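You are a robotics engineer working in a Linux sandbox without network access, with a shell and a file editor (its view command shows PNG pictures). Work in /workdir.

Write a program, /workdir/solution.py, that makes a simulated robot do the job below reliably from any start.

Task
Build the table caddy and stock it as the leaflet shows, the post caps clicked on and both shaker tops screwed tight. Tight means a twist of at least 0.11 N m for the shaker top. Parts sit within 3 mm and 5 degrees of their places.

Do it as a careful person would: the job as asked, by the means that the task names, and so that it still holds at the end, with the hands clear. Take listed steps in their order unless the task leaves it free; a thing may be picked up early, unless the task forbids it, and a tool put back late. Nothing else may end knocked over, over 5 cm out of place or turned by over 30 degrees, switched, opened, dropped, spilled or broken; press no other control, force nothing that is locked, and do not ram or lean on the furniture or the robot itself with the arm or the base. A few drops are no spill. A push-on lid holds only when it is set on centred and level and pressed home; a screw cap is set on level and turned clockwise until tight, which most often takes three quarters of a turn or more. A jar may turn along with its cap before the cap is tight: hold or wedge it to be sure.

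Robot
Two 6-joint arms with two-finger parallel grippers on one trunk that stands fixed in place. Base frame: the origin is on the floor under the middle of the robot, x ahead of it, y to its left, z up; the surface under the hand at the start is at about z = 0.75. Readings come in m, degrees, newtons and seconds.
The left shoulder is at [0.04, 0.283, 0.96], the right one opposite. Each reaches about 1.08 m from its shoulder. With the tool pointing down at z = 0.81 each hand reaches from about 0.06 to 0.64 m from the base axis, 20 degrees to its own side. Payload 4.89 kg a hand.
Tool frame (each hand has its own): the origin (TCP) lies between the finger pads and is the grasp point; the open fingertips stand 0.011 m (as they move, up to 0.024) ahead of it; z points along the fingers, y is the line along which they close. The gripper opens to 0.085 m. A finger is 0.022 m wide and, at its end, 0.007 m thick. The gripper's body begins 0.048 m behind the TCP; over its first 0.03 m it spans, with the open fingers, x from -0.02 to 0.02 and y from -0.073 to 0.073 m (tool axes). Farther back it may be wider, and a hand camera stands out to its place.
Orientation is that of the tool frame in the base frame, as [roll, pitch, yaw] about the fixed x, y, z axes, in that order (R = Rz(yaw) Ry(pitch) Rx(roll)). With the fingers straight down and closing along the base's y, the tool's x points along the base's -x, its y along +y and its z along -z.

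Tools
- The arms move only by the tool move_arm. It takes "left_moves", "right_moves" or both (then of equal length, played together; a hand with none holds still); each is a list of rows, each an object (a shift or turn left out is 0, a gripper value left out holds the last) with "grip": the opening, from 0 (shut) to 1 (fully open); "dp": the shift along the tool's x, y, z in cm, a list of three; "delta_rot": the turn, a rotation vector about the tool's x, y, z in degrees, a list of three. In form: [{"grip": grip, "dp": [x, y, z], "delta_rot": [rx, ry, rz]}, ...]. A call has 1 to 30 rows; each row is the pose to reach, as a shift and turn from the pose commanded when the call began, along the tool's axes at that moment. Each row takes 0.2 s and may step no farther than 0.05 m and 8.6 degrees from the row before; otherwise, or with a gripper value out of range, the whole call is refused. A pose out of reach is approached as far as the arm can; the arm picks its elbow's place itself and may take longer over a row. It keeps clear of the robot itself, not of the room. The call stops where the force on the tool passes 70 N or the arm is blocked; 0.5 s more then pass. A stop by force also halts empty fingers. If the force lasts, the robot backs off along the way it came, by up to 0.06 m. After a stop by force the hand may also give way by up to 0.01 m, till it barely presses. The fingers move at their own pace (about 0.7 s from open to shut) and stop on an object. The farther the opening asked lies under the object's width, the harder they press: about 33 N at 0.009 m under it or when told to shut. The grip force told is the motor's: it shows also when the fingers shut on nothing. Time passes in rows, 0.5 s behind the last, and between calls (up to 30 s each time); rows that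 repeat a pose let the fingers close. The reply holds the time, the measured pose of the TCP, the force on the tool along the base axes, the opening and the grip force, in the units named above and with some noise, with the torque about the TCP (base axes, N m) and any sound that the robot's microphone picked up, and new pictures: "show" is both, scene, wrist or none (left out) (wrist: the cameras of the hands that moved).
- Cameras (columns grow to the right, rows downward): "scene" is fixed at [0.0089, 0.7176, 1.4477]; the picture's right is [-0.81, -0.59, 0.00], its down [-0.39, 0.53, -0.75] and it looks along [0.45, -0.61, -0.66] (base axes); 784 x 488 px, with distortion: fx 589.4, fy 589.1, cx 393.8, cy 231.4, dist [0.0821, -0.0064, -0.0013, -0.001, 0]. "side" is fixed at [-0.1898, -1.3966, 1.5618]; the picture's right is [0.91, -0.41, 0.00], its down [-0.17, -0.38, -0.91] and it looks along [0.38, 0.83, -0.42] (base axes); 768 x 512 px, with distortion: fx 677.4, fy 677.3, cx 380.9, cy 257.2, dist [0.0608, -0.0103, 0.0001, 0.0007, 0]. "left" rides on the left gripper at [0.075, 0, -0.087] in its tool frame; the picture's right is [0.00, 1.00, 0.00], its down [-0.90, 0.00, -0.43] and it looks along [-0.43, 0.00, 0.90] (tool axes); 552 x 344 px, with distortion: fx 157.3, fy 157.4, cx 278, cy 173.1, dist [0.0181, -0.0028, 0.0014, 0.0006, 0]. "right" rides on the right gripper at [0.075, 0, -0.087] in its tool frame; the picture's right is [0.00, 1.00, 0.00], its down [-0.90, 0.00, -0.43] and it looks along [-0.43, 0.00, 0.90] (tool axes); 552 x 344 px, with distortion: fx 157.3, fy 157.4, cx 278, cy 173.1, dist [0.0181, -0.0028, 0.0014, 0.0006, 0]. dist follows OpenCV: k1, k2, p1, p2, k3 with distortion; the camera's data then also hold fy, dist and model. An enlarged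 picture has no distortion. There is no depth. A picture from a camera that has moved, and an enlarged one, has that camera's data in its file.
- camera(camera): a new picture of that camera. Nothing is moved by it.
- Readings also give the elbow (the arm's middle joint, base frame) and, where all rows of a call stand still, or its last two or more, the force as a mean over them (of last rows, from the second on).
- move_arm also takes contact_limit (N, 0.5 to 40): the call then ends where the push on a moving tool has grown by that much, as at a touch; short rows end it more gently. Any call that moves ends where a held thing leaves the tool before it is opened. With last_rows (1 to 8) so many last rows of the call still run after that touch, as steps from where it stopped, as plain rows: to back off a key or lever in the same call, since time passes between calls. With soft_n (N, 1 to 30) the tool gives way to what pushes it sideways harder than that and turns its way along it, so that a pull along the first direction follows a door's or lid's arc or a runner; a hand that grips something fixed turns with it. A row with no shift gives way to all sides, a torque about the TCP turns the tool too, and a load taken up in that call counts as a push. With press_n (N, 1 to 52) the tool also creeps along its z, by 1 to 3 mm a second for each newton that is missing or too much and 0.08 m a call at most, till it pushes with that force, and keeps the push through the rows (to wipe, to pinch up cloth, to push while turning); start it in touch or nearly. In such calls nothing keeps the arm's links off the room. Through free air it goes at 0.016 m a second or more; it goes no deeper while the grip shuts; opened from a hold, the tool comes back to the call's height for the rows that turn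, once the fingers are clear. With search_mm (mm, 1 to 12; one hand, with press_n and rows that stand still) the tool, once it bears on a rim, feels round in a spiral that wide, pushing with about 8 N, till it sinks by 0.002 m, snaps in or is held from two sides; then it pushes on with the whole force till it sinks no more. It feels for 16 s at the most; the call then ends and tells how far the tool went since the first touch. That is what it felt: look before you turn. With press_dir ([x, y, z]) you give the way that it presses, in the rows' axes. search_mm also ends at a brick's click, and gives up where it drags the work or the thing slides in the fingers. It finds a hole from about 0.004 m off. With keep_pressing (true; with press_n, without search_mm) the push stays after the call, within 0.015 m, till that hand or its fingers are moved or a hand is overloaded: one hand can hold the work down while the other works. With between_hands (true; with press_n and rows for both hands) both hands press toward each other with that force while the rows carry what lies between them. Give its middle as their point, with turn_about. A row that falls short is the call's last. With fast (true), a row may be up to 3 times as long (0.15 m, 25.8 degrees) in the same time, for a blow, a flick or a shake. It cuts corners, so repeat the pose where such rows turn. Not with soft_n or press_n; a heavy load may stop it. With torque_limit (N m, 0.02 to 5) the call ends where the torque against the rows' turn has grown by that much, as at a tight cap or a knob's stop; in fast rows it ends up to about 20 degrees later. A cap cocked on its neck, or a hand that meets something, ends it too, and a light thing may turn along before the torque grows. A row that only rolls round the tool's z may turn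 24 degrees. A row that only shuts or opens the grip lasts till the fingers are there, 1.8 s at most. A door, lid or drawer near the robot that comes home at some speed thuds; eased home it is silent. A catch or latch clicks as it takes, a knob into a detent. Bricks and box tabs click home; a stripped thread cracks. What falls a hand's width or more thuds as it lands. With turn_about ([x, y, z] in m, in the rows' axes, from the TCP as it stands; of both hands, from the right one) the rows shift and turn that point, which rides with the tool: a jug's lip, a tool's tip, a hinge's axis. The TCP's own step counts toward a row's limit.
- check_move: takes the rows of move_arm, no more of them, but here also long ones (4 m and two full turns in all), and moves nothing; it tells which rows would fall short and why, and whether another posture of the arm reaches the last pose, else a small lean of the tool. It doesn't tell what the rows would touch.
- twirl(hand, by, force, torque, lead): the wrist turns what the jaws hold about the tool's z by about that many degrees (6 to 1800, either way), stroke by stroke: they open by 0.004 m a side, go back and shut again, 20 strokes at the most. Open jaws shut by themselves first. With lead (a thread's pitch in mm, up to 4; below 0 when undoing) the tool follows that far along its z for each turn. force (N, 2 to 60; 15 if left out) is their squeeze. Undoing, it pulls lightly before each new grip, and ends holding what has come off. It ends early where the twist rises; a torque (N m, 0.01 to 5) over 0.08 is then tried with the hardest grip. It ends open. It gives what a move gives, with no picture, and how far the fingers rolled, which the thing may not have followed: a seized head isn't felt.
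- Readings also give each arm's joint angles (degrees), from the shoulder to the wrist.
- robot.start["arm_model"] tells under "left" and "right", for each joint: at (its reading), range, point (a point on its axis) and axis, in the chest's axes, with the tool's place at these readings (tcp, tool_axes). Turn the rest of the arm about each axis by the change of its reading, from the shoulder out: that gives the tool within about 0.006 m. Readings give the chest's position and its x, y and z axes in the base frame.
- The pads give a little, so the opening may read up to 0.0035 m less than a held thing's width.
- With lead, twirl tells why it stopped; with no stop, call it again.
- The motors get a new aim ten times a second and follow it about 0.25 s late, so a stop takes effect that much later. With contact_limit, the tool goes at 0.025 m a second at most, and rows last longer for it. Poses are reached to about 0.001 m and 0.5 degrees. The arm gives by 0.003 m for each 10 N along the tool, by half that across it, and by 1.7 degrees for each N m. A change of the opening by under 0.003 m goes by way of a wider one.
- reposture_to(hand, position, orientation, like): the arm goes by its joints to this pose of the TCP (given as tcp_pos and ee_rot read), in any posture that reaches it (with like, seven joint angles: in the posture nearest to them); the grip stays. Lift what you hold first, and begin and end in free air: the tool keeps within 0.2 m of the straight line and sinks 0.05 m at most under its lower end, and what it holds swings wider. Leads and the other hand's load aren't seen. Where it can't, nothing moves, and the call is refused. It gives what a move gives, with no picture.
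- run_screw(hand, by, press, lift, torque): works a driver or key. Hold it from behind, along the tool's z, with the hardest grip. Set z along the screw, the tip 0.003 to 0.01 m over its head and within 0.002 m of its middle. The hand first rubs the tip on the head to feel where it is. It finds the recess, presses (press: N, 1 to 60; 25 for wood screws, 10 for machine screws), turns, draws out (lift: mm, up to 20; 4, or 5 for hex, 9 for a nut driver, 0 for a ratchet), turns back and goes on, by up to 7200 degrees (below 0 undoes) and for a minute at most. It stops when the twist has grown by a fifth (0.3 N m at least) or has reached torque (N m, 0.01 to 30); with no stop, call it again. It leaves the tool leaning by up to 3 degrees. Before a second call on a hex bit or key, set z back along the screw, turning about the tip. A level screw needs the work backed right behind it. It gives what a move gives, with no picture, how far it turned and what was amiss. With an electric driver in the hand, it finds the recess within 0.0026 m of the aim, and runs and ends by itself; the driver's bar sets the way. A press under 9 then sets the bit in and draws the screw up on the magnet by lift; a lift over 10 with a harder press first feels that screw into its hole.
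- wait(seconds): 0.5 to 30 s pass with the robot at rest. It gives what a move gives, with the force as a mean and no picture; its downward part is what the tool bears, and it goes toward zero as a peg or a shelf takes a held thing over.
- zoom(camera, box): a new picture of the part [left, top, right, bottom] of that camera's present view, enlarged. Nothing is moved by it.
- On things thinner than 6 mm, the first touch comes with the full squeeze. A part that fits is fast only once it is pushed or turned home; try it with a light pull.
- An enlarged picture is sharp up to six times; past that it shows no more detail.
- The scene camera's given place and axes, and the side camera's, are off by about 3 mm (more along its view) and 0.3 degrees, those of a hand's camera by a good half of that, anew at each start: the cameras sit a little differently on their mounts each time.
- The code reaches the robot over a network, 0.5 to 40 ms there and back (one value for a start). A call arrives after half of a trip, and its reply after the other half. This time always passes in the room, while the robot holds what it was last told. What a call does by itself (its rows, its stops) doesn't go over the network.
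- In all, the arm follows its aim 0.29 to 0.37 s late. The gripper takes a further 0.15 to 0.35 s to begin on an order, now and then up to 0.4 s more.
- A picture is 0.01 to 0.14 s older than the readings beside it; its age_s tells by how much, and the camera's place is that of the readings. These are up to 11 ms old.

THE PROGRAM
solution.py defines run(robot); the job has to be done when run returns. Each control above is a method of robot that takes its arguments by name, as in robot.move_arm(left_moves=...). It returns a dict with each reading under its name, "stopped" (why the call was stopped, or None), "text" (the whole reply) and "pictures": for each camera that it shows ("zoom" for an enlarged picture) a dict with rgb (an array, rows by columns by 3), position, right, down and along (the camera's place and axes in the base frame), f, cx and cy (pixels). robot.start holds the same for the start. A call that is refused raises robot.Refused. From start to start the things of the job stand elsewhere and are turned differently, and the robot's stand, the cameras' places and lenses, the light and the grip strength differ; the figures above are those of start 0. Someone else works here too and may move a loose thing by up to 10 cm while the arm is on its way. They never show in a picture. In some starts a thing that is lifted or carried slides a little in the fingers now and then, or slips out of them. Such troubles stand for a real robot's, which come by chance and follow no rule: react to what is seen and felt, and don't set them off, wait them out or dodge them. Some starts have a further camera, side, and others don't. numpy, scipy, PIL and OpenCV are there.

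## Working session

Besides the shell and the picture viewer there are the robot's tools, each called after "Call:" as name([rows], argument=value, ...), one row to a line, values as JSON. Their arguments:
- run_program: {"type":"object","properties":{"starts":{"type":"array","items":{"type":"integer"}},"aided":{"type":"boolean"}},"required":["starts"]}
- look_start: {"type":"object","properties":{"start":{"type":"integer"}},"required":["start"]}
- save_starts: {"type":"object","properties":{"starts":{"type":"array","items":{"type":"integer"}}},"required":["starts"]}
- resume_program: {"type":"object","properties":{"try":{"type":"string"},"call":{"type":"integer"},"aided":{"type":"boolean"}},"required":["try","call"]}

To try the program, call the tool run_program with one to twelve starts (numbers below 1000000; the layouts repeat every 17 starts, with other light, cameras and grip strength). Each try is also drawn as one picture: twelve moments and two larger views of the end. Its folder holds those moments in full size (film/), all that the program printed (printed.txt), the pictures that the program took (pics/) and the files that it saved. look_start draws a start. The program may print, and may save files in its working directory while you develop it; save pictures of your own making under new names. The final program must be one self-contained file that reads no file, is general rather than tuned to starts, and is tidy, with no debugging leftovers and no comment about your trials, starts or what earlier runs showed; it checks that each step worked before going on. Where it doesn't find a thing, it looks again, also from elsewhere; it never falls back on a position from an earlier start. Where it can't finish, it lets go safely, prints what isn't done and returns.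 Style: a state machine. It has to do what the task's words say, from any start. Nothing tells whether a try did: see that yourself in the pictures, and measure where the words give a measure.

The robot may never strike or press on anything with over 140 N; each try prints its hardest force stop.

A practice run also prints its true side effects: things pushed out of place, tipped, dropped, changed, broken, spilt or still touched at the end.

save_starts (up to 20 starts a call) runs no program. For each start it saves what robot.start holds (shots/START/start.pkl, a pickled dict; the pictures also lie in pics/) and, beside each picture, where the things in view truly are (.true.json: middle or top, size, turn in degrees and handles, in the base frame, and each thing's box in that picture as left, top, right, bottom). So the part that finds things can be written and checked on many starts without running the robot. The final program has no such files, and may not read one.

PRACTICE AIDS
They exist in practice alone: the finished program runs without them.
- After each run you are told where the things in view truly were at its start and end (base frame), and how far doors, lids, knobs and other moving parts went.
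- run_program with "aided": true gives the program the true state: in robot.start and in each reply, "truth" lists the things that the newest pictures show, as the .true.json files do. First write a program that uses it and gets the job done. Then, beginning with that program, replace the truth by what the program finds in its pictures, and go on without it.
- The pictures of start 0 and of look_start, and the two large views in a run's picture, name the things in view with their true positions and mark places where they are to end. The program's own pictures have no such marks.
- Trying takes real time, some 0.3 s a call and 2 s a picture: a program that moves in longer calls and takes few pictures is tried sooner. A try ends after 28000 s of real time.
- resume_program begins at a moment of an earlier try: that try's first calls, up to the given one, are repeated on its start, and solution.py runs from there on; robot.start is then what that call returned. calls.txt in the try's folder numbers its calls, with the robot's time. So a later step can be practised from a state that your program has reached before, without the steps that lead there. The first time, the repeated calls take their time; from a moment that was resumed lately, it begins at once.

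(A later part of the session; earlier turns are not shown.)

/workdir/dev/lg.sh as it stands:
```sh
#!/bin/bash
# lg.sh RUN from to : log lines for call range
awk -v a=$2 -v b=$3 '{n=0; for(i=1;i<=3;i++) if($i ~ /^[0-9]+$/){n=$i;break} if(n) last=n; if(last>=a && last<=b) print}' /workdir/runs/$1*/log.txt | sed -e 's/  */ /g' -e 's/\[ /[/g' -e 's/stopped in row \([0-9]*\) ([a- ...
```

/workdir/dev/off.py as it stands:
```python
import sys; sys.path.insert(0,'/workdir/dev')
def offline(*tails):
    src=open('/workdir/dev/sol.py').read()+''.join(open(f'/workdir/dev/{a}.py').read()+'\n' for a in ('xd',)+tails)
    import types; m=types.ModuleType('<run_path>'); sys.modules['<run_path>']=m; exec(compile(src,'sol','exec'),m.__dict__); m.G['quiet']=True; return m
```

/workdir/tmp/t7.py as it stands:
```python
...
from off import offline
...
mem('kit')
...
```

```bash
cd /workdir; cat dev/src/75_hands.py dev/src/80_fitter.py
```

```text
# ------------------------------------------------------------ taking and setting

MEETINGS = pose(Rotation.random(4000, 0).as_matrix(), RANDOM.uniform((0.36, -0.15, 1.02), (0.52, 0.15, 1.14), (4000, 3)))


def hands_gap(poses, giving, taking):
    """For each pose of a taking hand in the frame of a giving one, their least gap as one comes and the other goes."""
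    gaps = np.full(len(poses), 0.006)
    for back in np.arange(0, 0.07, 0.015):
        for mine, theirs, between in [(giving, taking + 0.014 * (back > 0), poses @ shift(z=-back)), (giving + 0.01, taking, shift(z=back) @ poses)]:
            for (first, _), (second, _) in itertools.product(hand(mine), hand(theirs)):
                gaps = np.minimum(gaps, first.gap(second, between, 0.006))
    return gaps


class Hands(Finder):
    """Taking hold of parts and setting them down."""

    def sweep_gap(self, body, tools, way, lengths, ignore=()):
        """For each tool pose, the least gap on a straight way that starts there."""
        poses = np.stack([moved(tools, way * length) for length in lengths], 1)
        return self.world.gap(body, poses.reshape(-1, 4, 4), ignore, 0.006).reshape(len(tools), -1).min(1)

    def stand_off(self, body, T, way, margin, ignore=(), least=0.0):
        """The first pose on a straight way from T where the body has the margin all round."""
        poses = moved(T, way * np.arange(least, 0.24, 0.006)[:, None])
        return poses[np.argmax(np.append(self.world.gap(body, poses[:-1], ignore, margin) >= margin, True))]

    def takings(self, arm, part, grasp):
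        """The ways, as plans, in which the arm can take the part with this grasp."""
        tools = part.pose @ turns(part.kind) @ grasp.tool
        tools = tools[np.min([arm.slack(T) for T in (tools, tools @ shift(z=-0.08), moved(tools, 0.08 * Z))], 0) > 2]
        if len(tools):
            tools = tools[self.sweep_gap(hand(grasp.width), tools, Z, (0, 0.02, 0.045), [part]) > 0.8 * MM]
        if len(tools):
            other = self.world.other(arm).parking
            tools = tools[np.min([self.world.elbow_room(arm, hand(OPEN), T, other) for T in (tools, tools @ shift(z=-0.08))], 0) > 0.02]
        plans = []
        for play in (0.014, 0.007):
            if len(tools) and not plans:
                gaps = self.sweep_gap(hand(grasp.width + play), tools, -tools[:, :3, 2], np.arange(0, 0.1, 0.012))
                costs = 0.05 * self.effort(arm, tools) + 0.006 / np.maximum(gaps, MM)
                plans = [Plan(cost, arm, grasp, tool, grasp.width + play) for cost, tool, gap in zip(costs, tools, gaps) if gap > 1.5 * MM]
        return plans

    def headroom(self, seat):
        """The rise that takes a part from its seat clear of the caddy."""
        return Z * (max(part.hull[:, 2].max() for part in self.parts if part is self.base or part.seat is not None) + 0.03 - seat[2, 3])

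    def settings(self, arm, part, grasp, seat):
        """The tool poses, and their costs, with which the arm can set the part on its seat with this grasp."""
        tools = seat @ turns(part.kind) @ grasp.poise @ grasp.tool
        tools = tools[np.minimum(arm.slack(tools), arm.slack(moved(tools, self.headroom(seat)))) > 2]
        if not len(tools):
            return tools, np.zeros(0)
        gaps = self.sweep_gap(hand(grasp.width + 0.004), tools, Z, np.arange(0, 0.1, 0.016), [part])
        costs = 0.006 / np.maximum(gaps, MM) + 6 / np.minimum(arm.slack(tools), 20)
        return tools[gaps > 0.6 * MM], costs[gaps > 0.6 * MM]

    def setting(self, arm, seat):
        """The tool pose with which the arm sets its load, as it sits in the fingers, on a seat; None if there is none."""
        for rise in (0, 2 * MM, 4 * MM):
            tools, costs = self.settings(arm, arm.load, arm.load.grasp, moved(seat, rise * Z))
            if len(tools):
                return moved(tools[np.argmin(costs + 0.1 * self.effort(arm, tools))], -rise * Z)
        return None

    def plan(self, part, seat):
        """The best way to take a part so that it can be set on its seat; None if there is none."""
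        plans = []
        for (rank, grasp), (order, arm) in itertools.product(enumerate(SETTING_GRASPS[part.kind]), enumerate(self.handiest(part.middle))):
            handicap = 1.5 * (rank // 2) + 2 * order
            if not plans or handicap + 2.3 < min(plan.cost for plan in plans):
                costs = self.settings(arm, part, grasp, seat)[1]
                plans += [plan._replace(cost=plan.cost + costs.min() + handicap) for plan in self.takings(arm, part, grasp)] if len(costs) else []
        return min(plans, key=lambda plan: plan.cost, default=None)

    def detour(self, part, seat=None):
        """A way to take a part so as to set it down more upright, to hand it over, or at least to lay it where there is more room."""
        plans = [plan for grasp in any_grasps(part.kind) if (part.pose @ turns(part.kind) @ grasp.tool)[:, 2, 2].min() < -0.6
                 for arm in self.arms for plan in self.takings(arm, part, grasp) if tilt(plan.tool) > 125]
        best = {}
        for plan in sorted(plans, key=lambda plan: plan.cost + 0.05 * (180 - tilt(plan.tool)) + 100 * norm(plan.tool[:3, 3] - part.middle)):
            best.setdefault((plan.arm, id(plan.grasp)), plan)
        for way in self.ways_on(part, seat):
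            for plan in best.values():
                if way(plan.arm, plan.grasp) is not None:
                    return plan
        return None

    def ways_on(self, part, seat):
        """What may be done, best first, with a part that cannot go straight to its seat: each a function of the arm and its grasp."""
        lying = level(part.kind.shape, part.pose)
        yield self.resting(part, np.eye(4), seat)
        if tilt(lying) > 135:
            yield self.resting(part, spin(X, 90), seat)
        if seat is not None and part.kind not in LIDS:
            yield lambda arm, grasp: self.meeting(arm, part, grasp, seat)
        yield self.resting(part, lying)

    def resting(self, part, attitude, seat=None):
        """A function that gives, for an arm and its grasp, the tool pose that sets the part on a free spot in this attitude, or None.

        With a seat, the spot is one from which the part can be taken on with ease."""
        shape, spots = part.kind.shape, [] if part.kind in BOARDS else self.world.free_spots(part)
        rest = pose(attitude[:3, :3]) @ shift(*-shape.middle)
        rests = spin(Z, np.arange(0, 360, 30)) @ moved(rest, -apply(rest, shape.hull)[:, 2].min() * Z)
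        handy = functools.cache(lambda k, j: seat is None or self.could_take(part, moved(rests[j], spots[k]), seat))

        def way(arm, grasp):
            tools = rests @ max(turns(part.kind) @ grasp.tool, key=lambda T: tilt(rest @ T).round())
            body = hand(grasp.width + 0.008)
            drop = max(2.5 * MM - apply(tools[0], body[0][0].hull)[:, 2].min(), 0)
            for k, spot in enumerate(spots if tilt(tools[0]) > 120 and drop < 7 * MM else []):
                there = moved(tools, spot + drop * Z)
                usable = np.minimum(arm.slack(there), arm.slack(moved(there, 0.1 * Z))) > 8
                if usable.any():
                    usable[usable] = ((self.sweep_gap(body, there[usable], Z, (0, 0.03, 0.06), [part]) > 1.5 * MM)
                                      & (self.world.elbow_room(arm, hand(OPEN), there[usable], self.world.other(arm).parking) > 0.02))
                for j in sorted(np.flatnonzero(usable), key=self.effort(arm, there).__getitem__)[:4]:
                    if handy(k, j):
                        return there[j]
            return None

        return way

    def blocker(self, part, seat):
        """The loose part that stands most in the hand's way to this one; None if moving those about would not help."""
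        others = [other for other in self.loose(*KIT) if other is not part and other.gap(part, 0.15) < 0.15]
        self.parts[:] = [other for other in self.parts if other not in others]
        plan = others and self.approach(part, seat)
        self.parts += others
        if not plan:
            return None
        way = plan.tool @ pose(p=np.outer(np.arange(0, -0.1, -0.02), Z))
        return min(others, key=lambda other: min(other.kind.shape.gap(shape, inv(other.pose) @ way, 0.1).min() for shape, _ in hand(plan.opening)))

    def approach(self, part, seat):
        """A way to take a part, straight to its seat if it has one and that can be done; None if there is none."""
        return (seat is not None and self.plan(part, seat)) or self.detour(part, seat)

    def could_take(self, part, T, seat):
        """Whether the part, if it were at a pose, could be taken with ease to its seat, or stood up if it lies."""
        actual, part.pose = part.pose, T
        if tilt(T) > 45:
            able = any(self.takings(arm, part, grasp) for grasp in any_grasps(part.kind) if tilt(grasp.tool) > 120 for arm in self.arms)
        else:
            able = (plan := self.plan(part, seat)) is not None and plan.cost < 12
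        part.pose = actual
        return able

    def meeting(self, giver, part, grasp, seat):
        """For a handover: the giver's tool pose, and the taker's plan with its tool pose in the part's frame; None if there is none."""
        taker, back, standing = self.world.other(giver), shift(z=-0.08), self.resting(part, np.eye(4))
        poses = MEETINGS @ shift(*-part.kind.shape.middle)
        poses = poses[(tilt(poses) < (30 if part.kind in POTS else 180))
                      & (np.minimum(giver.slack(poses @ grasp.tool), giver.slack(poses @ grasp.tool @ back)) > 10)]
        for onward in SETTING_GRASPS[part.kind]:
            if not len(self.settings(taker, part, onward, seat)[0]) and standing(taker, onward) is None:
                continue
            tools = (part.kind.flips[:, None] @ turns(part.kind) @ onward.tool).reshape(-1, 4, 4)
            gaps = hands_gap(inv(grasp.tool) @ tools, grasp.width, onward.width)
            for tool in tools[np.argsort(-gaps)][:min(6, np.sum(gaps > 2 * MM))]:
                slack = np.minimum(taker.slack(poses @ tool), taker.slack(poses @ tool @ back))
                usable = poses[slack > 10]
                for T in usable[np.argsort(self.effort(giver, usable @ grasp.tool) + self.effort(taker, usable @ tool))][:12]:
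                    if (self.world.gap(hand(OPEN), T @ np.stack([grasp.tool, tool, tool @ back]), [part]).min() > 0.029
                            and self.world.elbow_room(giver, hand(OPEN), (T @ grasp.tool)[None], taker.parking)[0] > 0.029
                            and self.world.elbow_room(taker, hand(onward.width), (T @ tool @ back)[None], T @ grasp.tool)[0] > 0.029):
                        return T @ grasp.tool, Plan(0, taker, onward, tool, onward.width + 0.014)
        return None

    def seize(self, plan, part):
        """Bring the open hand over the part, make sure that it is still there, and close the fingers on it."""
        arm, tool, name = plan.arm, plan.tool, part.kind.name
        self.travel(arm, self.stand_off(hand(plan.opening), tool, -tool[:3, 2], 0.014, least=0.07), plan.opening, rest=2)
        if not self.still_there(arm, part, at(tool, 0.012 * Z)):
            raise Trouble(f"the {name} is not where it was")
        if arm.ease(tool, 4) > 2.5 * MM:
            raise Trouble(f"the hand met something on its way to the {name}")
        arm.settle(tool)
        if abs(arm.grip(0) - plan.grasp.width) > 2.5 * MM:
            raise Trouble(f"the fingers did not close on the {name}")
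        middle = at(inv(plan.grasp.tool), part.kind.shape.middle)
        offset = (at(inv(arm.tcp) @ tool, middle) - middle) * (1, 0, 1)
        arm.load, part.grasp = part, plan.grasp._replace(tool=plan.grasp.tool @ shift(*-offset))
        part.pose = arm.tcp @ part.held

    def withdraw(self, arm):
        """Draw the hand out till it has room all round: upwards, or back along its fingers if that is freer."""
        body, ways = arm.body(), [Z] if arm.load else [Z, -arm.aim[:3, 2]]
        way = max(ways, key=lambda way: self.sweep_gap(body, arm.aim[None], way, np.arange(0.006, 0.08, 0.012), [arm.load])[0])
        arm.follow(self.stand_off(body, arm.aim, way, 0.015, [arm.load]), step=0.012)

    def hover(self, arm, tool):
        """Bring the load straight above where the tool pose would set it."""
        self.travel(arm, self.stand_off(arm.body(), tool, Z, 0.024, [arm.load]), rest=2)

    def lower(self, arm, tool, limit=3):
        """Lower the load till it stands."""
        if arm.ease(moved(tool, -2.5 * MM * Z), limit) > 7 * MM:
            raise Trouble(f"the {arm.load.kind.name} does not go down to its place")

    def release(self, arm):
        part, arm.load = arm.load, None
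        arm.grip(arm.width + 0.005)
        return part

    def put_down(self, arm, tool):
        self.hover(arm, tool)
        self.lower(arm, tool)
        part = self.release(arm)
        self.withdraw(arm)
        part.sure = False

    def hand_over(self, giver, tool, plan):
        part = giver.load
        self.travel(giver, tool, rest=2)
        labelled = part.pose
        self.refit_load(giver, self.watch(part))
        now = min(part.pose @ part.kind.flips, key=lambda T: angle_between(T, labelled))
        self.seize(plan._replace(tool=now @ plan.tool), part)
        giver.load = None
        giver.grip(giver.width + 0.01)
        giver.follow(giver.aim @ shift(z=-0.08), step=0.012)
        self.park(giver)


# ------------------------------------------------------------- fitting the parts

# For each board: the heights over its seat (mm) at which it enters a slot, and by how many degrees it is tipped there.
ENTRIES = {LONG: [(55, 1.2)], END: [(55, 1.2)], HANDLE: [(27.5, 1.2)], DIVIDER: [(55, 1.2), (27.5, 0)]}
# The twist (N m) at which a top counts as tight; the middle of a pot's pocket, and the degrees that the pot can turn in it.
TIGHT_TWIST, POCKET, WEDGED = 0.2, np.array([86.8, 26.8]) * MM, 27


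class Fitter(Hands):
    """The joints of the caddy: slots, click caps and threads; and setting right what sits askew."""

    def strain(self, arm):
        """The upward push on a held board and its twist in its own plane, each as a share of what counts as catching."""
        return np.array([arm.force[2] / 2.5, arm.moment @ arm.load.pose[:3, 1] / 0.11])

    def thread(self, arm, tool, level, tip):
        """Lower a board into its slots, tipped so that its ends enter in turn; where it catches, feel round in a spiral.

        Gives the tool pose that fits."""
        board, lead = tool @ arm.load.held, arm.load.kind.shape.high[0] / MM * math.radians(tip)
        tipped = turned(tool, math.copysign(math.radians(tip), -arm.load.grasp.tool[0, 3]) * board[:3, 1], board[:3, 3])
        height = deepest = level + lead + 1
        if arm.sink_to(moved(tipped, height * MM * Z)):
            calm, catches, centre, aside = self.strain(arm), 0, 0 * X, 0 * X
            while catches < 14:
                height -= 1.1
                arm.inch(moved(tipped, aside + height * MM * Z))
                push, twist = self.strain(arm) - calm
                if max(push, abs(twist)) > 1:
                    if height < deepest - 2:
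                        deepest, catches, centre = height, 0, aside
                    height, catches = height + 3, catches + 1
                    aside = centre + at(spin(Z, 137.5 * catches), 0.4 * math.sqrt(catches) * MM * X)
                elif height < level - lead - 4:
                    arm.follow(moved(tool, aside + (height - lead) * MM * Z), rest=0)
                    return moved(tool, aside)
        raise Trouble(f"the {arm.load.kind.name} does not enter its slots")

    def slide_in(self, arm, tool):
        for level, tip in ENTRIES[arm.load.kind]:
            tool = self.thread(arm, tool, level, tip)
        self.lower(arm, tool, 6)

    def stand_in(self, arm, tool):
        """Stand a pot or a pack in its pocket; where it catches on the rim, try a little to each side."""
        for x, y in ((0, 0), (3, 0), (-3, 0), (0, 2.5), (0, -2.5)):
            aside = self.base.pose[:3, :3] @ (x * MM, y * MM, 0)
            arm.follow(moved(tool, aside + (arm.aim - tool)[2, 3] * Z), rest=0)
            if not arm.ease(moved(tool, aside + 0.02 * Z), 4):
                if arm.sink_to(moved(tool, 3 * MM * Z)):
                    return self.lower(arm, tool)
                break
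            arm.follow(moved(arm.aim, 4 * MM * Z), rest=0)
        raise Trouble(f"the {arm.load.kind.name} does not enter its pocket")

    def click_on(self, arm, tool):
        """Press a cap on to its stud till it is heard to snap."""
        if arm.sink_to(moved(tool, 0.011 * Z)):
            for limit in (25, 35):
                heard = len(self.link.heard)
                arm.ease(moved(tool, -0.0004 * limit * Z), limit, step=0.002)
                if any("snap" in sound or "click" in sound for sound in self.link.heard[heard:]):
                    arm.follow(tool)
                    return
        raise Trouble("the post cap did not click on")

    def free_arc(self, arm, top, seat):
        """The tool pose at which the longest clockwise stroke begins that the hand has room for on a top, and its degrees."""
        grasp = SETTING_GRASPS[TOP][0]
        tools = seat @ spin(Z, np.arange(0, -360, -7.5)) @ grasp.tool
        free = arm.slack(tools) > 3
        if free.any():
            free[free] = self.sweep_gap(hand(grasp.width + 0.007), tools[free], Z, (0, 0.01, 0.04), [top]) > 2.5 * MM
        lengths = [np.argmin(np.append(np.roll(free, -k), False)) for k in range(len(free))]
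        return tools[np.argmax(lengths)], min(7.5 * (max(lengths) - 1), 120)

    def settings(self, arm, part, grasp, seat):
        if part.kind is not TOP:
            return super().settings(arm, part, grasp, seat)
        tool, degrees = self.free_arc(arm, part, seat)
        if degrees < 40 or tilt(grasp.tool) < 165 or arm.slack(moved(tool, self.headroom(seat))) < 2:
            return np.zeros((0, 4, 4)), np.zeros(0)
        tool = turned(tool, swing(at(tool @ inv(grasp.tool), Z) - at(tool @ inv(grasp.tool), 0 * Z), Z), tool[:3, 3])
        return moved(tool, seat[:3, 3] - (tool @ inv(grasp.tool))[:3, 3])[None], np.array([150 / degrees])

    def set_on_neck(self, arm, tool):
        """Rest a top on its pot's neck, and start its thread."""
        if not arm.sink_to(moved(tool, 0.014 * Z)) or not 0.001 < arm.ease(tool, 3, step=0.002) < 0.008:
            raise Trouble("the shaker top does not rest on its pot")
        start = arm.aim
        if self.stroke(arm, 40, -4 * MM * Z, 8):
            arm.follow(start)
            raise Trouble("the shaker top sits cocked on its pot")

    def stroke(self, arm, degrees, push, step):
        """Turn a top clockwise while aiming off by a push.  Tells whether its twist rose to that of a tight one."""
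        rows = moved(arm.aim, push) @ spin(Z, np.r_[0, np.arange(0, degrees, step), degrees])
        return not arm.play([*rows, arm.aim @ spin(Z, degrees)], torque_limit=TIGHT_TWIST)

    def regrip(self, arm, tool):
        """Open the fingers round a top, roll the hand to a pose, and close them again."""
        grasp = SETTING_GRASPS[TOP][0]
        roll = arm.side * (arm.posture(arm.aim)[0][5] - arm.posture(tool)[0][5])
        arm.play(list(arm.aim @ spin(Z, np.linspace(0, roll, 2 + int(abs(roll) / 20)))), grasp.width + 0.007)
        if norm((arm.aim - tool)[:3, 3]) > 0.1 * MM:
            arm.follow(tool)
        arm.grip(0)
        arm.load.grasp = grasp

    def screw_home(self, arm, seat, home):
        """Screw the held top down.  Tells whether it got tight.

        Its pot, slid to the middle of the pocket, turns along till its corners are wedged, and is turned back afterwards."""
        x, y, z = (inv(self.base.pose) @ seat)[:3, 3]
        middle = self.base.pose @ shift(*np.sign((x, y)) * POCKET, z)
        arm.follow(moved(arm.aim, (middle - seat)[:3, 3]), step=0.002)
        start, degrees = self.free_arc(arm, arm.load, middle)
        tight, turned_by = False, 0
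        while not tight and turned_by < 1200:
            self.regrip(arm, start)
            tight = self.stroke(arm, degrees, -5 * MM * Z, 8 if turned_by + degrees <= 500 else 3)
            turned_by += degrees
        self.regrip(arm, start @ spin(Z, WEDGED))
        arm.follow(start @ spin(Z, WEDGED / 2), moved(start, (home - start)[:3, 3] * (1, 1, 0)), step=0.002)
        return tight

    def nudge(self, part, seat):
        """Grip a part where it stands in the caddy, and shift it to its seat.  Tells whether the hand could get at it."""
        if plan := self.plan(part, seat):
            self.seize(plan, part)
            goal = min(seat @ turns(part.kind) @ part.grasp.tool, key=lambda T: angle_between(T, plan.tool))
            goal = moved(goal, (plan.arm.aim - goal)[2, 3] * Z + 0.4 * MM * Z)
            if not plan.arm.ease(goal, 8, step=0.001):
                plan.arm.settle(goal)
            self.release(plan.arm)
            self.withdraw(plan.arm)
        return bool(plan)

    def drag(self, pack, seat):
        """Press two fingertips on a pack's top, and slide it to its seat.  Tells whether the hand could get at it."""
        error = inv(seat) @ pack.pose
        outward = 1.5 * MM * np.sign(pack.seat[1, 3]) * Y
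        start = pose(error[:3, :3], error[:3, 3] * (1, 0.5, 0) + outward)
        tools = seat @ start @ spin(Z, np.array([90, 270])) @ pinch((0, 0, pack.kind.shape.high[2] / MM), 60, 0).tool
        options = [(arm, tool) for arm in self.handiest(pack.middle) for tool in tools[np.argsort(self.effort(arm, tools))]
                   if min(arm.slack(tool), arm.slack(moved(tool, 0.12 * Z))) > 2
                   and self.sweep_gap(hand(0.06), tool[None], Z, np.arange(0, 0.1, 0.016), [pack])[0] > 0.6 * MM]
        if not options:
            return False
        arm, tool = options[0]
        self.travel(arm, self.stand_off(hand(0.06), tool, Z, 0.014), 0.06)
        if arm.ease(moved(tool, -2 * MM * Z), 3) < 7 * MM:
            arm.play([arm.aim] * 6, press_n=7)
            way = seat[:3, :3] @ (-error[:3, 3] * (1, 1, 0))
            goal = moved(turned(arm.aim, turn_between(pack.pose, seat) * Z, arm.aim[:3, 3]), way + 1.6 * MM * unit(way))
            arm.follow(goal, step=0.001, rest=2, press_n=7)
            arm.follow(moved(arm.aim, 6 * MM * Z))
        self.withdraw(arm)
        return True
```

```bash
cd /workdir; cat dev/src/90_job.py; cat dev/xd.py
```

```text
# ---------------------------------------------------------------------- the job

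class Job(Fitter):
    """The state machine.  Each state is a method that does its work and returns the next state."""

    MOST_TROUBLES, MOST_FAILURES = 30, 6

    def __init__(self, robot):
        super().__init__(robot)
        self.part = self.seat = None
        self.strays, self.capped, self.doubted = [], [], []
        self.passed = self.troubles = self.slack_tops = 0

    def run(self):
        state = self.survey
        while state:
            try:
                state = state()
            except Trouble as trouble:
                print(f"Trouble: {trouble}.")
                self.troubles += 1
                state = None if state == self.stop else self.recover if self.troubles < self.MOST_TROUBLES else self.stop
        self.report()

    def open_seats(self, step):
        filled = [part.seat for part in self.parts] + self.capped
        return [(kind, seat) for kind, seat in step if not any(seat is other for other in filled)]

    def holder(self):
        return next((arm for arm in self.arms if arm.load), None)

    def pot_under(self, seat):
        return min((part for part in self.parts if part.kind in POTS and not part.loose), key=lambda pot: norm((pot.seat - seat)[:3, 3]))

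    def target(self):
        """Where the part at hand is to go, in the base frame of the robot; None if it is only to be moved aside."""
        if self.seat is not None and self.part.kind is TOP:
            return self.pot_under(self.seat).pose @ shift(z=TIGHT * MM)
        return None if self.seat is None else self.base.pose @ self.seat

    def survey(self):
        """Find the base, and at first also all else."""
        for arm in self.arms:
            arm.follow(moved(arm.aim, max(1.12 - arm.aim[2, 3], 0) * Z))
        views, heights = self.find_base()
        if len(self.parts) > 1:
            return self.carry if self.holder() else self.choose
        self.take_stock(views, heights)
        return self.count

    def count(self):
        """Look closely at each loose part, and look again for those that are missing."""
        while suspects := [part for part in self.loose(*KIT) if not part.sure]:
            self.study(min(suspects, key=lambda part: norm(part.middle - self.handiest(part.middle)[0].aim[:3, 3])))
        for kind, number in KIT.items():
            while len(self.loose(kind)) < number:
                self.seek(kind)
        return self.choose

    def choose(self):
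        """Pick the next part and its seat, in the order of the leaflet; a step that is complete is inspected first."""
        self.part = self.seat = None
        for number, step in enumerate(STEPS):
            options = [(part, seat) for kind, seat in self.open_seats(step) for part in self.loose(kind) or [self.seek(kind)]]
            if options:
                self.part, self.seat = min(options, key=lambda option: (option[0].failures, tilt(option[0].pose) < 12))
                return self.take
            if number == self.passed:
                return self.inspect
        return self.stop

    def hindrance(self, part, target):
        """A loose part that leans on this one, or stands where this one is to go."""
        for other in self.loose(*KIT):
            leans = tilt(other.pose) > tilt(part.pose) + 12 and other.gap(part, 0.003) < 0.002
            blocks = target is not None and other.gap(Part(part.kind, target), 0.003) < 0.002
            if other is not part and (leans or blocks):
                return other
        return None

    def take(self):
        """Pick up the part at hand; if something is in the way, that is moved aside first."""
        part = self.part = self.confirm(self.part)
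        if part.failures > self.MOST_FAILURES:
            raise Trouble(f"the {part.kind.name} has been tried too often")
        target = self.target()
        hindrance = self.hindrance(part, target)
        if not hindrance and (plan := self.approach(part, target)):
            self.seize(plan, part)
            self.withdraw(plan.arm)
            return self.carry
        part.failures += 1
        if not (hindrance := hindrance or self.blocker(part, target)):
            raise Trouble(f"the hand cannot get at the {part.kind.name}")
        self.part, self.seat, self.world.wanted = hindrance, None, part
        return self.take

    def carry(self):
        """Bring the part over its seat; if the grasp does not allow that, put it down or hand it over."""
        arm, part, target = self.holder(), self.part, self.target()
        if target is not None and (tool := self.setting(arm, target)) is not None:
            self.hover(arm, tool)
            return self.fit
        self.refit_load(arm)
        part.failures += 1
        for way in self.ways_on(part, target) if part.failures <= self.MOST_FAILURES else []:
            found = way(arm, part.grasp)
            if isinstance(found, tuple):
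                self.hand_over(arm, *found)
                return self.carry
            if found is not None:
                self.put_down(arm, found)
                return self.choose
        raise Trouble(f"the {part.kind.name} cannot be brought to its place")

    def fit(self):
        """Measure the part in the fingers, and join it to the caddy."""
        arm, part = self.holder(), self.part
        watcher = None
        if part.kind in (*BOARDS, *PACKS) or part.failures or not self.still_there(arm, self.base, self.target()[:3, 3], 0.1):
            watcher = self.watch(part, apply(self.base.pose, [(a * POST[0] * MM, b * POST[1] * MM, STUD * MM) for a, b in CORNERS]))
        if watcher:
            self.refit_base(self.caddy_views(watcher))
        self.refit_load(arm, watcher)
        if part.kind is TOP:
            pot = self.pot_under(self.seat)
            self.examine(pot, [self.peek(looker, pot.middle + 0.02 * Z, 0.045) for looker in (arm, watcher) if looker])
        target = self.target()
        tool = self.setting(arm, target)
        if tool is None or angle_between(tool, arm.aim) > 20:
            return self.carry
        arm.follow(moved(tool, (arm.aim - tool)[2, 3] * Z))
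        if part.kind in BOARDS:
            self.slide_in(arm, tool)
        elif part.kind is CAP:
            self.click_on(arm, tool)
        elif part.kind is TOP:
            self.set_on_neck(arm, tool)
        else:
            self.stand_in(arm, tool)
        part.seat, part.failures = self.seat, 0
        if part.kind is TOP:
            return self.screw
        self.release(arm).pose = target
        self.withdraw(arm)
        return self.choose

    def screw(self):
        """Screw a top tight.  From then on, the pot and its top are one part."""
        arm, pot = self.holder(), self.pot_under(self.seat)
        self.slack_tops += 1
        self.slack_tops -= self.screw_home(arm, self.target(), self.base.pose @ self.seat)
        self.release(arm)
        self.withdraw(arm)
        pot.kind, pot.pose, pot.failures = SHAKER, self.base.pose @ pot.seat, 0
        self.parts.remove(self.part)
        self.capped.append(self.seat)
        return self.choose

    def askew(self, part, millimetres=2, degrees=3):
        """Whether a part that has play in the caddy is off its seat by more than so much."""
        error = inv(self.base.pose @ part.seat) @ part.pose
        shifted = part.kind in (*POTS, *PACKS) and norm(error[:2, 3]) > millimetres * MM
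        return shifted or (part.kind in (DIVIDER, *POTS, *PACKS) and abs(heading(error)) > degrees)

    def inspect(self):
        """Look at what the last step has fitted.  Lids were checked by sound and twist; here it is what they may have shifted."""
        kinds = [kind for kind, _ in STEPS[self.passed]]
        kinds = {CAP: [DIVIDER], TOP: [SHAKER], WAD: PACKS}.get(kinds[0], kinds)
        parts = [part for part in self.parts if part.seat is not None and part.kind in kinds]
        views = self.view_caddy([part for part in parts if part.kind not in BOARDS])
        for part in parts:
            if not (self.examine(part, views) or part.kind is SHAKER or self.found_seated(part)):
                raise Trouble(f"the {part.kind.name} is not on its seat")
        self.strays = [part for part in parts if self.askew(part) and part.failures < 4]
        if self.strays:
            return self.adjust
        self.passed += 1
        return self.choose

    def adjust(self):
        """Set right the parts that the inspection found askew."""
        for part in self.strays:
            part.failures += 1
            if not (self.drag if part.kind in PACKS else self.nudge)(part, self.base.pose @ part.seat):
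                part.failures = 4
        return self.inspect

    def recover(self):
        """Get both hands clear, and put in doubt what was believed of the part at hand."""
        for arm in self.arms:
            if arm.load and not arm.load.loose:
                self.release(arm)
            arm.grip(0 if arm.load else min(arm.width + 0.006, OPEN))
            self.withdraw(arm)
        if self.part:
            self.part.failures += 1
            self.part.sure = bool(self.holder())
            if self.part.failures > self.MOST_FAILURES:
                return self.stop
        if not self.base.sure:
            return self.survey
        if self.holder():
            return self.carry
        if self.part not in self.parts or not self.part.loose:
            return self.choose
        eludes = self.part.failures > 2 and self.part.grasp is None and self.part.kind in KIT
        return self.doubt if eludes and self.part not in self.doubted else self.take

    def doubt(self):
        """A part that keeps eluding the hand may be something else: if one more of its kind is found, the less likely one goes."""
        self.doubted.append(self.part)
        self.parts.remove(min(self.seek(self.part.kind), self.part, key=lambda part: part.support))
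        return self.choose

    def stop(self):
        """Put down whatever is held, and draw both hands clear."""
        for arm in self.arms:
            if arm.load:
                tool = self.resting(arm.load, level(arm.load.kind.shape, arm.load.pose))(arm, arm.load.grasp)
                if tool is not None:
                    self.hover(arm, tool)
                arm.ease(moved(arm.aim, (TABLE - arm.load.hull[:, 2].min() - 0.003) * Z), 3)
                self.release(arm)
            self.withdraw(arm)
        for arm in self.arms:
            self.park(arm)

    def report(self):
        undone = [f"one {kind.name} is not fitted" for step in STEPS for kind, _ in self.open_seats(step)]
        undone += ["one shaker top is not tight"] * self.slack_tops
        undone += [f"one {part.kind.name} may be askew" for part in self.parts if part.seat is not None and self.askew(part, 3, 5)]
        print("Not done: " + "; ".join(undone) + "." if undone else "The caddy is built and stocked.")


def run(robot):
    Job(robot).run()
import pickle, time, glob, io, os, sys, gzip, traceback
np.set_printoptions(precision=2,suppress=True,linewidth=200)
def desc(T): return '(%.1f %.1f %.1f) yaw %.1f tilt %.1f'%(*(T[:3,3]*1000),heading(T),tilt(T))
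def upright(x,y,z,yaw): return shift(x,y,z)@spin(Z,yaw)
def rel(A,B):
    D=inv(A)@B; return 'd=(%.1f %.1f %.1f) r=(%.1f %.1f %.1f)'%(*(D[:3,3]*1e3),*np.degrees(turn_between(np.eye(4),D)))
def fm(a): return 'F=%s M=%s w=%.1f'%(a.force,a.moment,a.width*1e3)
def said(L): return ' | '.join(s for s in L.readings['text'].split('\n') if not s.startswith(('left_','right_','clock','chest','left joints','right joints')))[:300]
G={'n':0,'t0':time.time(),'link':None,'quiet':False}
def log(*a):
    if G['quiet']: return print(*a)
    with open('log.txt','a') as f: print(*a,file=f)
_print=print
def print(*a,**k):
    if 'file' not in k and not G['quiet']: log('!!',G['n'],*a); a=(G['n'],)+a
    _print(*a,**k)
_call=Link.call
def call(self,name,**k):
    G['n']+=1; G['link']=self; r=_call(self,name,**k)
    for s in r['text'].splitlines():
        if s.startswith('heard'): log('!! sound',G['n'],s)
    return r
Link.call=call
STATIC={k:v for k,v in globals().items() if isinstance(v,(Kind,Shape))}
STATIC.update({k+'.shape':v.shape for k,v in list(STATIC.items()) if isinstance(v,Kind)})
STATIC.update({'seat%d_%d'%(i,j):s for i,st in enumerate(STEPS) for j,(k,s) in enumerate(st)})
CLASSES={k:v for k,v in globals().items() if isinstance(v,type) and v.__module__==Kind.__module__}
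def dump(path,obj,extra={}):
    ids={id(v):k for k,v in {**STATIC,**CLASSES}.items()}; ids.update(extra)
    class P(pickle.Pickler):
        def persistent_id(self,o):
            if isinstance(o,Shape) and id(o) not in ids: return ('finger',int(round(2e3*(o.solids[-8][0][1]-o.solids[-8][1][1]+.0)*1)) if False else [w for w in FING if FING[w] is o][0])
            return ids.get(id(o))
    os.makedirs(os.path.dirname(path),exist_ok=True)
    with gzip.open(path,'wb',1) as f: P(f).dump(obj)
FING={}
_fs=finger_shape
def finger_shape(w): FING[w]=_fs(w); return FING[w]
def undump(path,robot=None):
    G['dir']=os.path.dirname(os.path.dirname(path))
    class U(pickle.Unpickler):
        def persistent_load(self,k): return finger_shape(k[1]) if isinstance(k,tuple) else {'robot':robot,'none':None,**STATIC,**CLASSES}[k]
    return U(gzip.open(path,'rb')).load()
_vi=View.__init__
def vi(self,*a,**k): _vi(self,*a,**k); self.n=G['n']-G.get('n0',0)*0
View.__init__=vi
View.__getstate__=lambda self:{k:v for k,v in self.__dict__.items() if k not in('rgb','tone','hues','grain','_maps')}
PICS={}
def picfile(v):
    import json
    if G['dir'] not in PICS:
        fs=glob.glob(G['dir']+'/pics/*zoom.json'); js=[json.load(open(f)) for f in fs]
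        PICS[G['dir']]=(fs,np.array([[*np.array(j['position'])*1e3,j['f'],j['cx'],j['cy'],int(os.path.basename(f).split('_')[0])*1e-3] for j,f in zip(js,fs)]))
    fs,K=PICS[G['dir']]; v.file=fs[np.abs(K-[*v.given[:3,3]*1e3,v.focal,*v.centre,v.n*1e-3]).sum(1).argmin()][:-4]+'png'; return v.file
def vs(self,d):
    from PIL import Image
    self.__dict__.update(d); self._maps={}; self.rgb=np.array(Image.open(picfile(self)).convert('RGB'))
    self.tone=cv2.GaussianBlur(np.sqrt(self.rgb.astype(np.float32)+8),(0,0),0.8)
View.__setstate__=vs
_play=Arm.play
def play(self,poses,width=None,**o):
    want=poses[-1]; L=self.link; ok='exc'
    try: ok=_play(self,poses,width,**o); return ok
    finally: log('   ',G['n'],'%.1f'%L.readings['clock'],self.name[0],len(poses),'' if width is None else 'w%.0f'%(width*1e3),' '.join('%s=%.3g'%(k[:7],v) for k,v in o.items()),ok,(self.tcp[:3,3]*1e3).round(1),'err',((self.tcp-want)[:3,3]*1e3).round(1),np.degrees(turn_between(want,self.tcp)).round(1),fm(self),said(L)[:140])
Arm.play=play
def kname(sh): return [k for k,v in STATIC.items() if v is sh][0][:-6]
def recorded(name):
    f=globals()[name]
    def g(*a,**k):
        r=f(*a,**k); who=sys._getframe(1).f_code.co_name
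        if who in('study','still_there','refit_base','refit_load','examine','turn_back','calibrate'):
            sh=a[0].shape if isinstance(a[0],Kind) else a[0]; T=a[1][0] if np.ndim(a[1])==3 else a[1]; G['k']=G.get('k',0)+1
            log(' >',G['n'],who,kname(sh),'sup %.2f n %d'%(r.support,r.count),rel(T,r.pose),desc(r.pose),'col %.2f'%colouring(a[0],r.pose,a[2]) if name=='identify' else '')
            if not G['quiet']: dump('./rec/%04d_%s_%s_%d.pkl'%(G['n'],who,kname(sh),G['k']),(name,a,k,r))
        return r
    globals()[name]=g
for name in('fit','best_fit','identify'): recorded(name)
_detect=detect
def detect(kind,*a,**k):
    r=_detect(kind,*a,**k); log(' > detect',kind.name,' '.join('%.2f(%.0f %.0f t%.0f)'%(s,*at(T,kind.shape.middle)[:2]*1e3,tilt(T)) for s,T in r[:6]))
    if not G['quiet']: G['k']=G.get('k',0)+1; dump('./rec/%04d_detect_%s_%d.pkl'%(G['n'],kname(kind.shape),G['k']),('detect',(kind,a[0],a[1].astype(np.float16),*a[2:]),{},r))
    return r
def staged(name):
    f=getattr(Job,name)
    def g(self):
        L=self.link; log('==',G['n'],name,'%.0fs'%L.readings['clock'],'real %.0f cpu %.0f'%(time.time()-G['t0'],time.process_time()),self.part.kind.name if self.part else '')
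        if G['n'] and not G['quiet']:
            L.readings.pop('pictures',None); L.readings.pop('truth',None)
            dump('./ck/%04d_%s_%.1f.pkl'%(G['n'],name,L.readings['clock']),(self,name,G['n']),{id(L.robot):'robot',id(self.world.room):'none',id(self.world.clutter):'none'})
        return f(self)
    setattr(Job,name,g)
for name in 'survey count choose take carry fit screw inspect adjust recover doubt stop'.split(): staged(name)
_seize=Hands.seize
def seize(self,plan,part):
    log(' > seize',part.kind.name,plan.arm.name,'cost %.1f open %.0f'%(plan.cost,plan.opening*1e3),'tool',desc(plan.tool),'grasp',desc(plan.grasp.tool)); return _seize(self,plan,part)
Hands.seize=seize
def restore(path,robot=None):
    job,name,n=undump(path,robot); job.world.__dict__.setdefault('table',np.zeros(GRID.shape[:2],bool)); job.world.__dict__.setdefault('wanted',None); job.world.note_relief(); G['n']=n
    for a in job.arms:
        if np.ndim(a.doubt)==0: a.doubt=Arm.SCATTER
    job.__dict__.pop('askew',None); job.__dict__.setdefault('slack_tops',0); job.__dict__.setdefault('capped',[])
    for p in job.parts: p.pose=trued(p.pose)
    return job,name
def run(robot):
    if robot.start['clock']>1:
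        want=open('/workdir/dev/resume.txt').read().split()
        path=[f for w in want for f in glob.glob('/workdir/runs/%s*/ck/%04d_%s*_%.1f.pkl'%(w.split(':')[0],int(w.split(':')[1]),w.split(':')[2],robot.start['clock']))][0]
        job,name=restore(path,robot); _print('resume',path)
        def first():
            del job.survey; return getattr(job,name)
        job.survey=first
    else: job=Job(robot)
    try: job.run()
    finally:
        b=job.base.pose
        log('END %.0fs real %.0f cpu %.0f'%(job.link.readings['clock'],time.time()-G['t0'],time.process_time()),'base',desc(b))
        for p in job.parts:
            if p.seat is not None: log('  final',p.kind.name,rel(b@p.seat,p.pose))
```

```bash
cd /workdir; ls runs | tail -25; grep -h "refit_base" runs/04[45]*/log.txt | awk '{print $6, $8}' | sort -n | awk '{a[NR]=$0} END{print NR; for(i=1;i<=12;i++) print a[i]; print "..", a[int(NR/4)], a[int(NR/2)], a[NR]}'; grep -h "refit_base" runs/04[45]*/log.txt | sed 's/.*sup \([0-9.]*\) n \([0-9]*\) d=(\([-0-9.]*\) \([-0-9.]*\) [-0-9.]*) r=([-0-9.]* [-0-9.]* \([-0-9.]*\)).*/\1 \2 \3 \4 \5/' | awk '{d=sqrt($3*$3+$4*$4); print d, $5, $1, $2}' | sort -rn | head -20; cat tmp/t7.py
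```

```text
039_start0
040_start0
041_start0
042_start0
043_start35
043_start38
043_start41
044_start52
044_start53
044_start54
044_start57
044_start58
044_start61
045_start68
045_start70
045_start73
045_start74
045_start76
045_start77
045_start79
045_start80
045_start81
045_start82
045_start83
045_start84
265
0.17 506
0.34 462
0.38 589
0.41 353
0.41 530
0.42 507
0.42 578
0.43 646
0.44 378
0.44 461
0.44 694
0.46 343
.. 0.52 676 0.57 419 0.77 686
3.39559 1.4 0.17 506
3.04795 -0.4 0.56 448
3.02655 0.0 0.42 507
2.51794 0.5 0.57 993
1.23693 0.2 0.53 643
1.22066 -0.4 0.60 511
1.04403 0.1 0.46 649
1.0198 -0.0 0.61 341
0.984886 -0.2 0.65 263
0.948683 -0.0 0.54 693
0.943398 -0.2 0.54 378
0.921954 0.3 0.57 802
0.921954 0.2 0.55 544
0.921954 -0.0 0.61 286
0.8544 -0.1 0.55 640
0.8544 -0.0 0.47 651
0.848528 0.1 0.53 558
0.806226 0.0 0.66 530
0.806226 0.0 0.59 629
0.806226 0.0 0.57 334
import sys,glob,resource; sys.path.insert(0,'dev')
import numpy,cv2,scipy.ndimage,scipy.spatial; mem('libs')
from off import offline
m=offline(); globals().update({k:v for k,v in m.__dict__.items() if not k.startswith('__') and k!='print'}); mem('import')
f=sorted(glob.glob('runs/045_start68/rec/*detect_PEPPER*'))[0]
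_,(kind,V,H,taken,n),_,r=undump(f); H=H.astype(float); mem('views %d %s'%(len(V),V[0].rgb.shape))
relief([V[:len(V)//2],V[len(V)//2:]]); mem('relief')
detect(BASE,V,H,[],2); mem('base')
detect(FULL_RACK,V,H,[],3); mem('rack')
for k in KIT: detect(k,V,H,[],2)
mem('kit')
W=World([]); W.note_relief(H); mem('world')
```

```bash
cd /workdir; dev/lg.sh 045_start77 645 700 230 | head -90; ls runs/045_start77/rec | tail -30
```

```text
 > 645 refit_load TOP sup 0.85 n 113 d=(0.4 0.3 -0.1) r=(-0.1 0.2 0.0) (416.9 38.7 871.0) yaw -119.8 tilt 0.1 
 > 646 examine PEPPER sup 0.74 n 72 d=(-0.8 1.2 0.9) r=(-0.0 0.0 -0.6) (419.2 39.0 768.8) yaw -89.8 tilt 0.0 
 647 1086.4 l 2 True [418. 38.8 899.9] err [-0.9 -0.4 0.4] [0.1 -0. 0. ] F=[0. -0.7 -0.4] M=[0.03 -0.01 0. ] w=33.9 
 648 1088.1 l 5 contact=4 True [419.3 38.6 879.1] err [0.4 -0.6 -2. ] [0.1 -0. 0. ] F=[-0.8 -0.7 -0.4] M=[-0.01 -0.01 -0.02] w=33.9 
 649 1089.0 l 1 True [418.8 39.1 879.2] err [-0.1 -0.1 -0.8] [0.1 -0. 0. ] F=[1. -0.1 0.2] M=[0.01 0.01 -0.01] w=33.9 
 650 1089.9 l 1 True [418.7 39.5 879.1] err [-0.2 0.3 0.2] [0.1 -0. 0. ] F=[-0.5 0.3 -0.3] M=[0.01 0.01 0.02] w=33.9 
 651 1091.2 l 3 True [419.2 39.2 877.5] err [0.3 -0. -0.3] [0. -0.1 0. ] F=[0.2 -0.3 -0.1] M=[0.01 0.03 0.01] w=33.9 
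 652 1093.2 l 7 contact=3 False [419.1 39. 867.9] err [0.2 -0.2 4.1] [0. -0.1 0. ] F=[-0.5 -0.2 0.4] M=[-0.03 -0.01 0.01] w=33.9 STOP7 touch
 653 1095.5 l 8 torque_=0.2 True [419.6 39.1 867.4] err [0.5 0.1 -0.5] [-0.1 0.3 -0.3] F=[0.2 0.4 0.5] M=[0.01 -0.03 0.01] w=33.9 
== 653 screw 1096s real 1150 cpu 100 shaker top
 654 1096.9 l 3 True [417.3 35.8 867.3] err [0.6 -0. -0.6] [-0. 0.5 -0.3] F=[0.1 0.2 -0.1] M=[0. -0.01 0.02] w=33.9 
 656 1101.8 l 16 w42 True [416.5 35.1 868. ] err [-0.2 -0.7 0.1] [-0.2 0.4 -0.2] F=[-0.2 0.2 -0.3] M=[0.03 -0.03 0.02] w=42.4 
 657 1102.9 l 2 True [417.3 35.7 865. ] err [0.6 -0.1 0.5] [-0.5 0.3 -0.2] F=[-0.5 0.2 -0.1] M=[-0.01 0. 0. ] w=42.4 
 658 1105.1 l 1 w0 exc [417.4 35.8 865.1] err [0.7 0. 0.6] [-0.5 0.3 -0.2] F=[0.4 0.4 0.4] M=[0.01 0.05 0. ] w=27.9 
!! 658 Trouble: the shaker top slipped out of the fingers.
== 658 recover 1105s real 1162 cpu 100 shaker top
 659 1107.0 l 1 w34 True [417.4 35.8 865.1] err [0.7 0. 0.6] [-0.5 0.3 -0.2] F=[-0.1 0.1 -0.3] M=[-0.01 0.01 -0.03] w=34.5 
 660 1110.0 l 11 True [416.6 36.4 979.1] err [-0.1 0.6 0.6] [-0.5 0.3 -0.2] F=[0. -0.4 0.5] M=[0. 0. -0.02] w=34.5 
 661 1111.3 r 1 w45 True [381.3 -550. 1099.6] err [0.6 0.1 0.1] [0.1 -0.1 0.2] F=[0.1 0.2 0.2] M=[-0.03 0. 0.03] w=45.1 
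 662 1112.5 r 2 True [381.3 -550. 1099.6] err [0.6 0.1 0.1] [0.1 -0.1 0.2] F=[-0.5 0.3 -0.1] M=[0. -0.01 0. ] w=45.1 
== 662 choose 1112s real 1166 cpu 100 shaker top
== 662 inspect 1112s real 1166 cpu 100 
 663 1114.9 l 8 True [576.4 195.5 1028. ] err [1.5 -0.3 1. ] [-0. 0.1 -0.3] F=[-0.5 0.2 -0.3] M=[-0.03 -0.04 -0.01] w=34.5 
 667 1117.4 l 8 True [332.3 218.1 1026.1] err [0.3 -1. -0.8] [-0.1 -0.1 0. ] F=[0.8 0.3 -0.2] M=[-0.02 0.03 -0.01] w=34.5 
 > 670 refit_base BASE sup 0.17 n 506 d=(0.8 -3.3 0.0) r=(0.0 0.0 1.4) (439.2 122.1 749.9) yaw -87.8 tilt 0.1 
!! 670 Trouble: the base is not where it was.
== 670 recover 1117s real 1171 cpu 101 
 671 1119.0 l 1 w40 True [332.5 218.1 1026.1] err [0.5 -0.7 -0.5] [-0. -0.1 0.1] F=[-0.4 0. -0.6] M=[0.02 -0.01 -0.04] w=40.3 
 672 1120.2 l 2 True [332.5 218.1 1026.1] err [0.5 -0.7 -0.5] [-0. -0.1 0.1] F=[-0.2 -0.2 -0.3] M=[-0.01 -0.01 0. ] w=40.3 
 673 1121.5 r 1 w51 True [381.3 -549.9 1099.6] err [0.6 0.2 0.1] [0.1 -0.1 0.2] F=[-0.3 0.1 -0.5] M=[0. -0.02 0.01] w=50.9 
 674 1122.7 r 2 True [381.3 -549.9 1099.6] err [0.6 0.2 0.1] [0.1 -0.1 0.2] F=[-0.1 0.2 -0.7] M=[-0.01 -0.01 0.01] w=50.9 
== 674 survey 1123s real 1174 cpu 101 
 675 1124.2 l 4 True [332. 219.3 1118.8] err [-0. 0.5 -1.2] [-0. -0.1 0.1] F=[0.3 0.1 -1. ] M=[0.02 0.01 0.02] w=40.3 
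 676 1125.4 r 2 True [380.3 -550.6 1121. ] err [-0.4 -0.5 1. ] [0.1 -0.1 0.2] F=[-0.7 -0.6 0.1] M=[0.01 0.01 0.02] w=50.9 
 677 1126.3 r 1 True [380.4 -550.9 1100.2] err [0.4 -0.9 0.2] [0.2 0. 0.3] F=[-0.2 0.4 0.2] M=[0.02 0.02 0.01] w=50.9 
 678 1128.8 l 8 True [531.6 77.5 1150.1] err [1.6 2.5 -2.9] [-0.2 0.2 -0.1] F=[-0.5 0.1 -0.5] M=[0. 0.02 -0.01] w=40.3 
 680 1130.4 l 4 True [529.7 155.3 1153.5] err [-0.3 0.3 0.5] [0.3 0.1 -0.1] F=[0. -0.3 0.1] M=[-0.02 0. 0.02] w=40.3 
 682 1132.0 l 4 True [528.1 234.9 1154.8] err [-1.9 -0.1 1.8] [0.1 0.1 -0.1] F=[0. -0.4 -0.7] M=[0. 0.02 0. ] w=40.3 
 684 1133.7 l 4 True [528.1 315.4 1154.7] err [-1.9 0.4 1.7] [0.1 0.1 -0.2] F=[1.2 -0.1 0.4] M=[-0.03 -0.01 0.04] w=40.3 
 686 1135.3 l 4 True [529.8 395. 1154.8] err [-0.2 0. 1.8] [0.1 0.1 -0.1] F=[0.1 -0.6 0.5] M=[0. -0.01 0.01] w=40.3 
 688 1137.0 l 4 True [530.4 474. 1153.9] err [0.4 -1. 0.9] [0.1 0.1 -0.1] F=[-0.3 -0.2 -0.2] M=[0.02 -0.01 -0.01] w=40.3 
 690 1138.6 l 4 True [530. 555. 1151.5] err [0. 0. -1.5] [0.1 0.1 -0.1] F=[0.2 -0.2 0. ] M=[-0.01 0.04 0.03] w=40.3 
 692 1141.9 l 12 True [380.9 549. 1100.3] err [0.9 -1. 0.3] [0. -0.2 -0. ] F=[0.8 -0.7 0.3] M=[0.01 -0.02 0.02] w=40.3 
 693 1145.9 r 16 True [527.1 5.3 1154.7] err [-2.9 0.3 1.7] [0.1 -0.2 0.2] F=[-0.4 0.3 -0.8] M=[-0.04 -0.01 0.01] w=50.9 
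 695 1147.6 r 4 True [528. -74.6 1153.3] err [-2. 0.4 0.3] [0.1 -0.2 0.2] F=[-0.1 -0.1 -0.5] M=[0. 0.02 -0.01] w=50.9 
 697 1149.2 r 4 True [529.5 -154.4 1152.7] err [-0.5 0.6 -0.3] [0.1 -0.2 0.2] F=[-0.2 0.4 1.3] M=[0. 0.02 -0.04] w=50.9 
 699 1150.8 r 4 True [532. -234.8 1153.5] err [2. 0.2 0.5] [-0. 0.2 0.2] F=[-1.5 0.9 0.3] M=[0.03 -0.02 -0.01] w=50.9 
0598_examine_SALT_102.pkl
0637_still_there_TOP_103.pkl
0644_still_there_BASE_104.pkl
0645_refit_load_TOP_105.pkl
0646_examine_PEPPER_106.pkl
0670_refit_base_BASE_107.pkl
0710_detect_BASE_108.pkl
0759_calibrate_BASE_109.pkl
0795_detect_BASE_110.pkl
0847_calibrate_BASE_111.pkl
0855_examine_SHAKER_113.pkl
0855_refit_base_BASE_112.pkl
0857_still_there_SHAKER_114.pkl
0870_examine_SHAKER_116.pkl
0870_refit_base_BASE_115.pkl
0872_still_there_CARTON_117.pkl
0880_study_CARTON_118.pkl
0882_still_there_CARTON_119.pkl
0889_refit_base_BASE_120.pkl
0891_refit_load_CARTON_121.pkl
0915_refit_base_BASE_122.pkl
0917_refit_load_CARTON_123.pkl
0941_refit_base_BASE_124.pkl
0943_refit_load_CARTON_125.pkl
0967_refit_base_BASE_126.pkl
0969_refit_load_CARTON_127.pkl
0993_refit_base_BASE_128.pkl
0995_refit_load_CARTON_129.pkl
1019_refit_base_BASE_130.pkl
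1021_refit_load_CARTON_131.pkl
```

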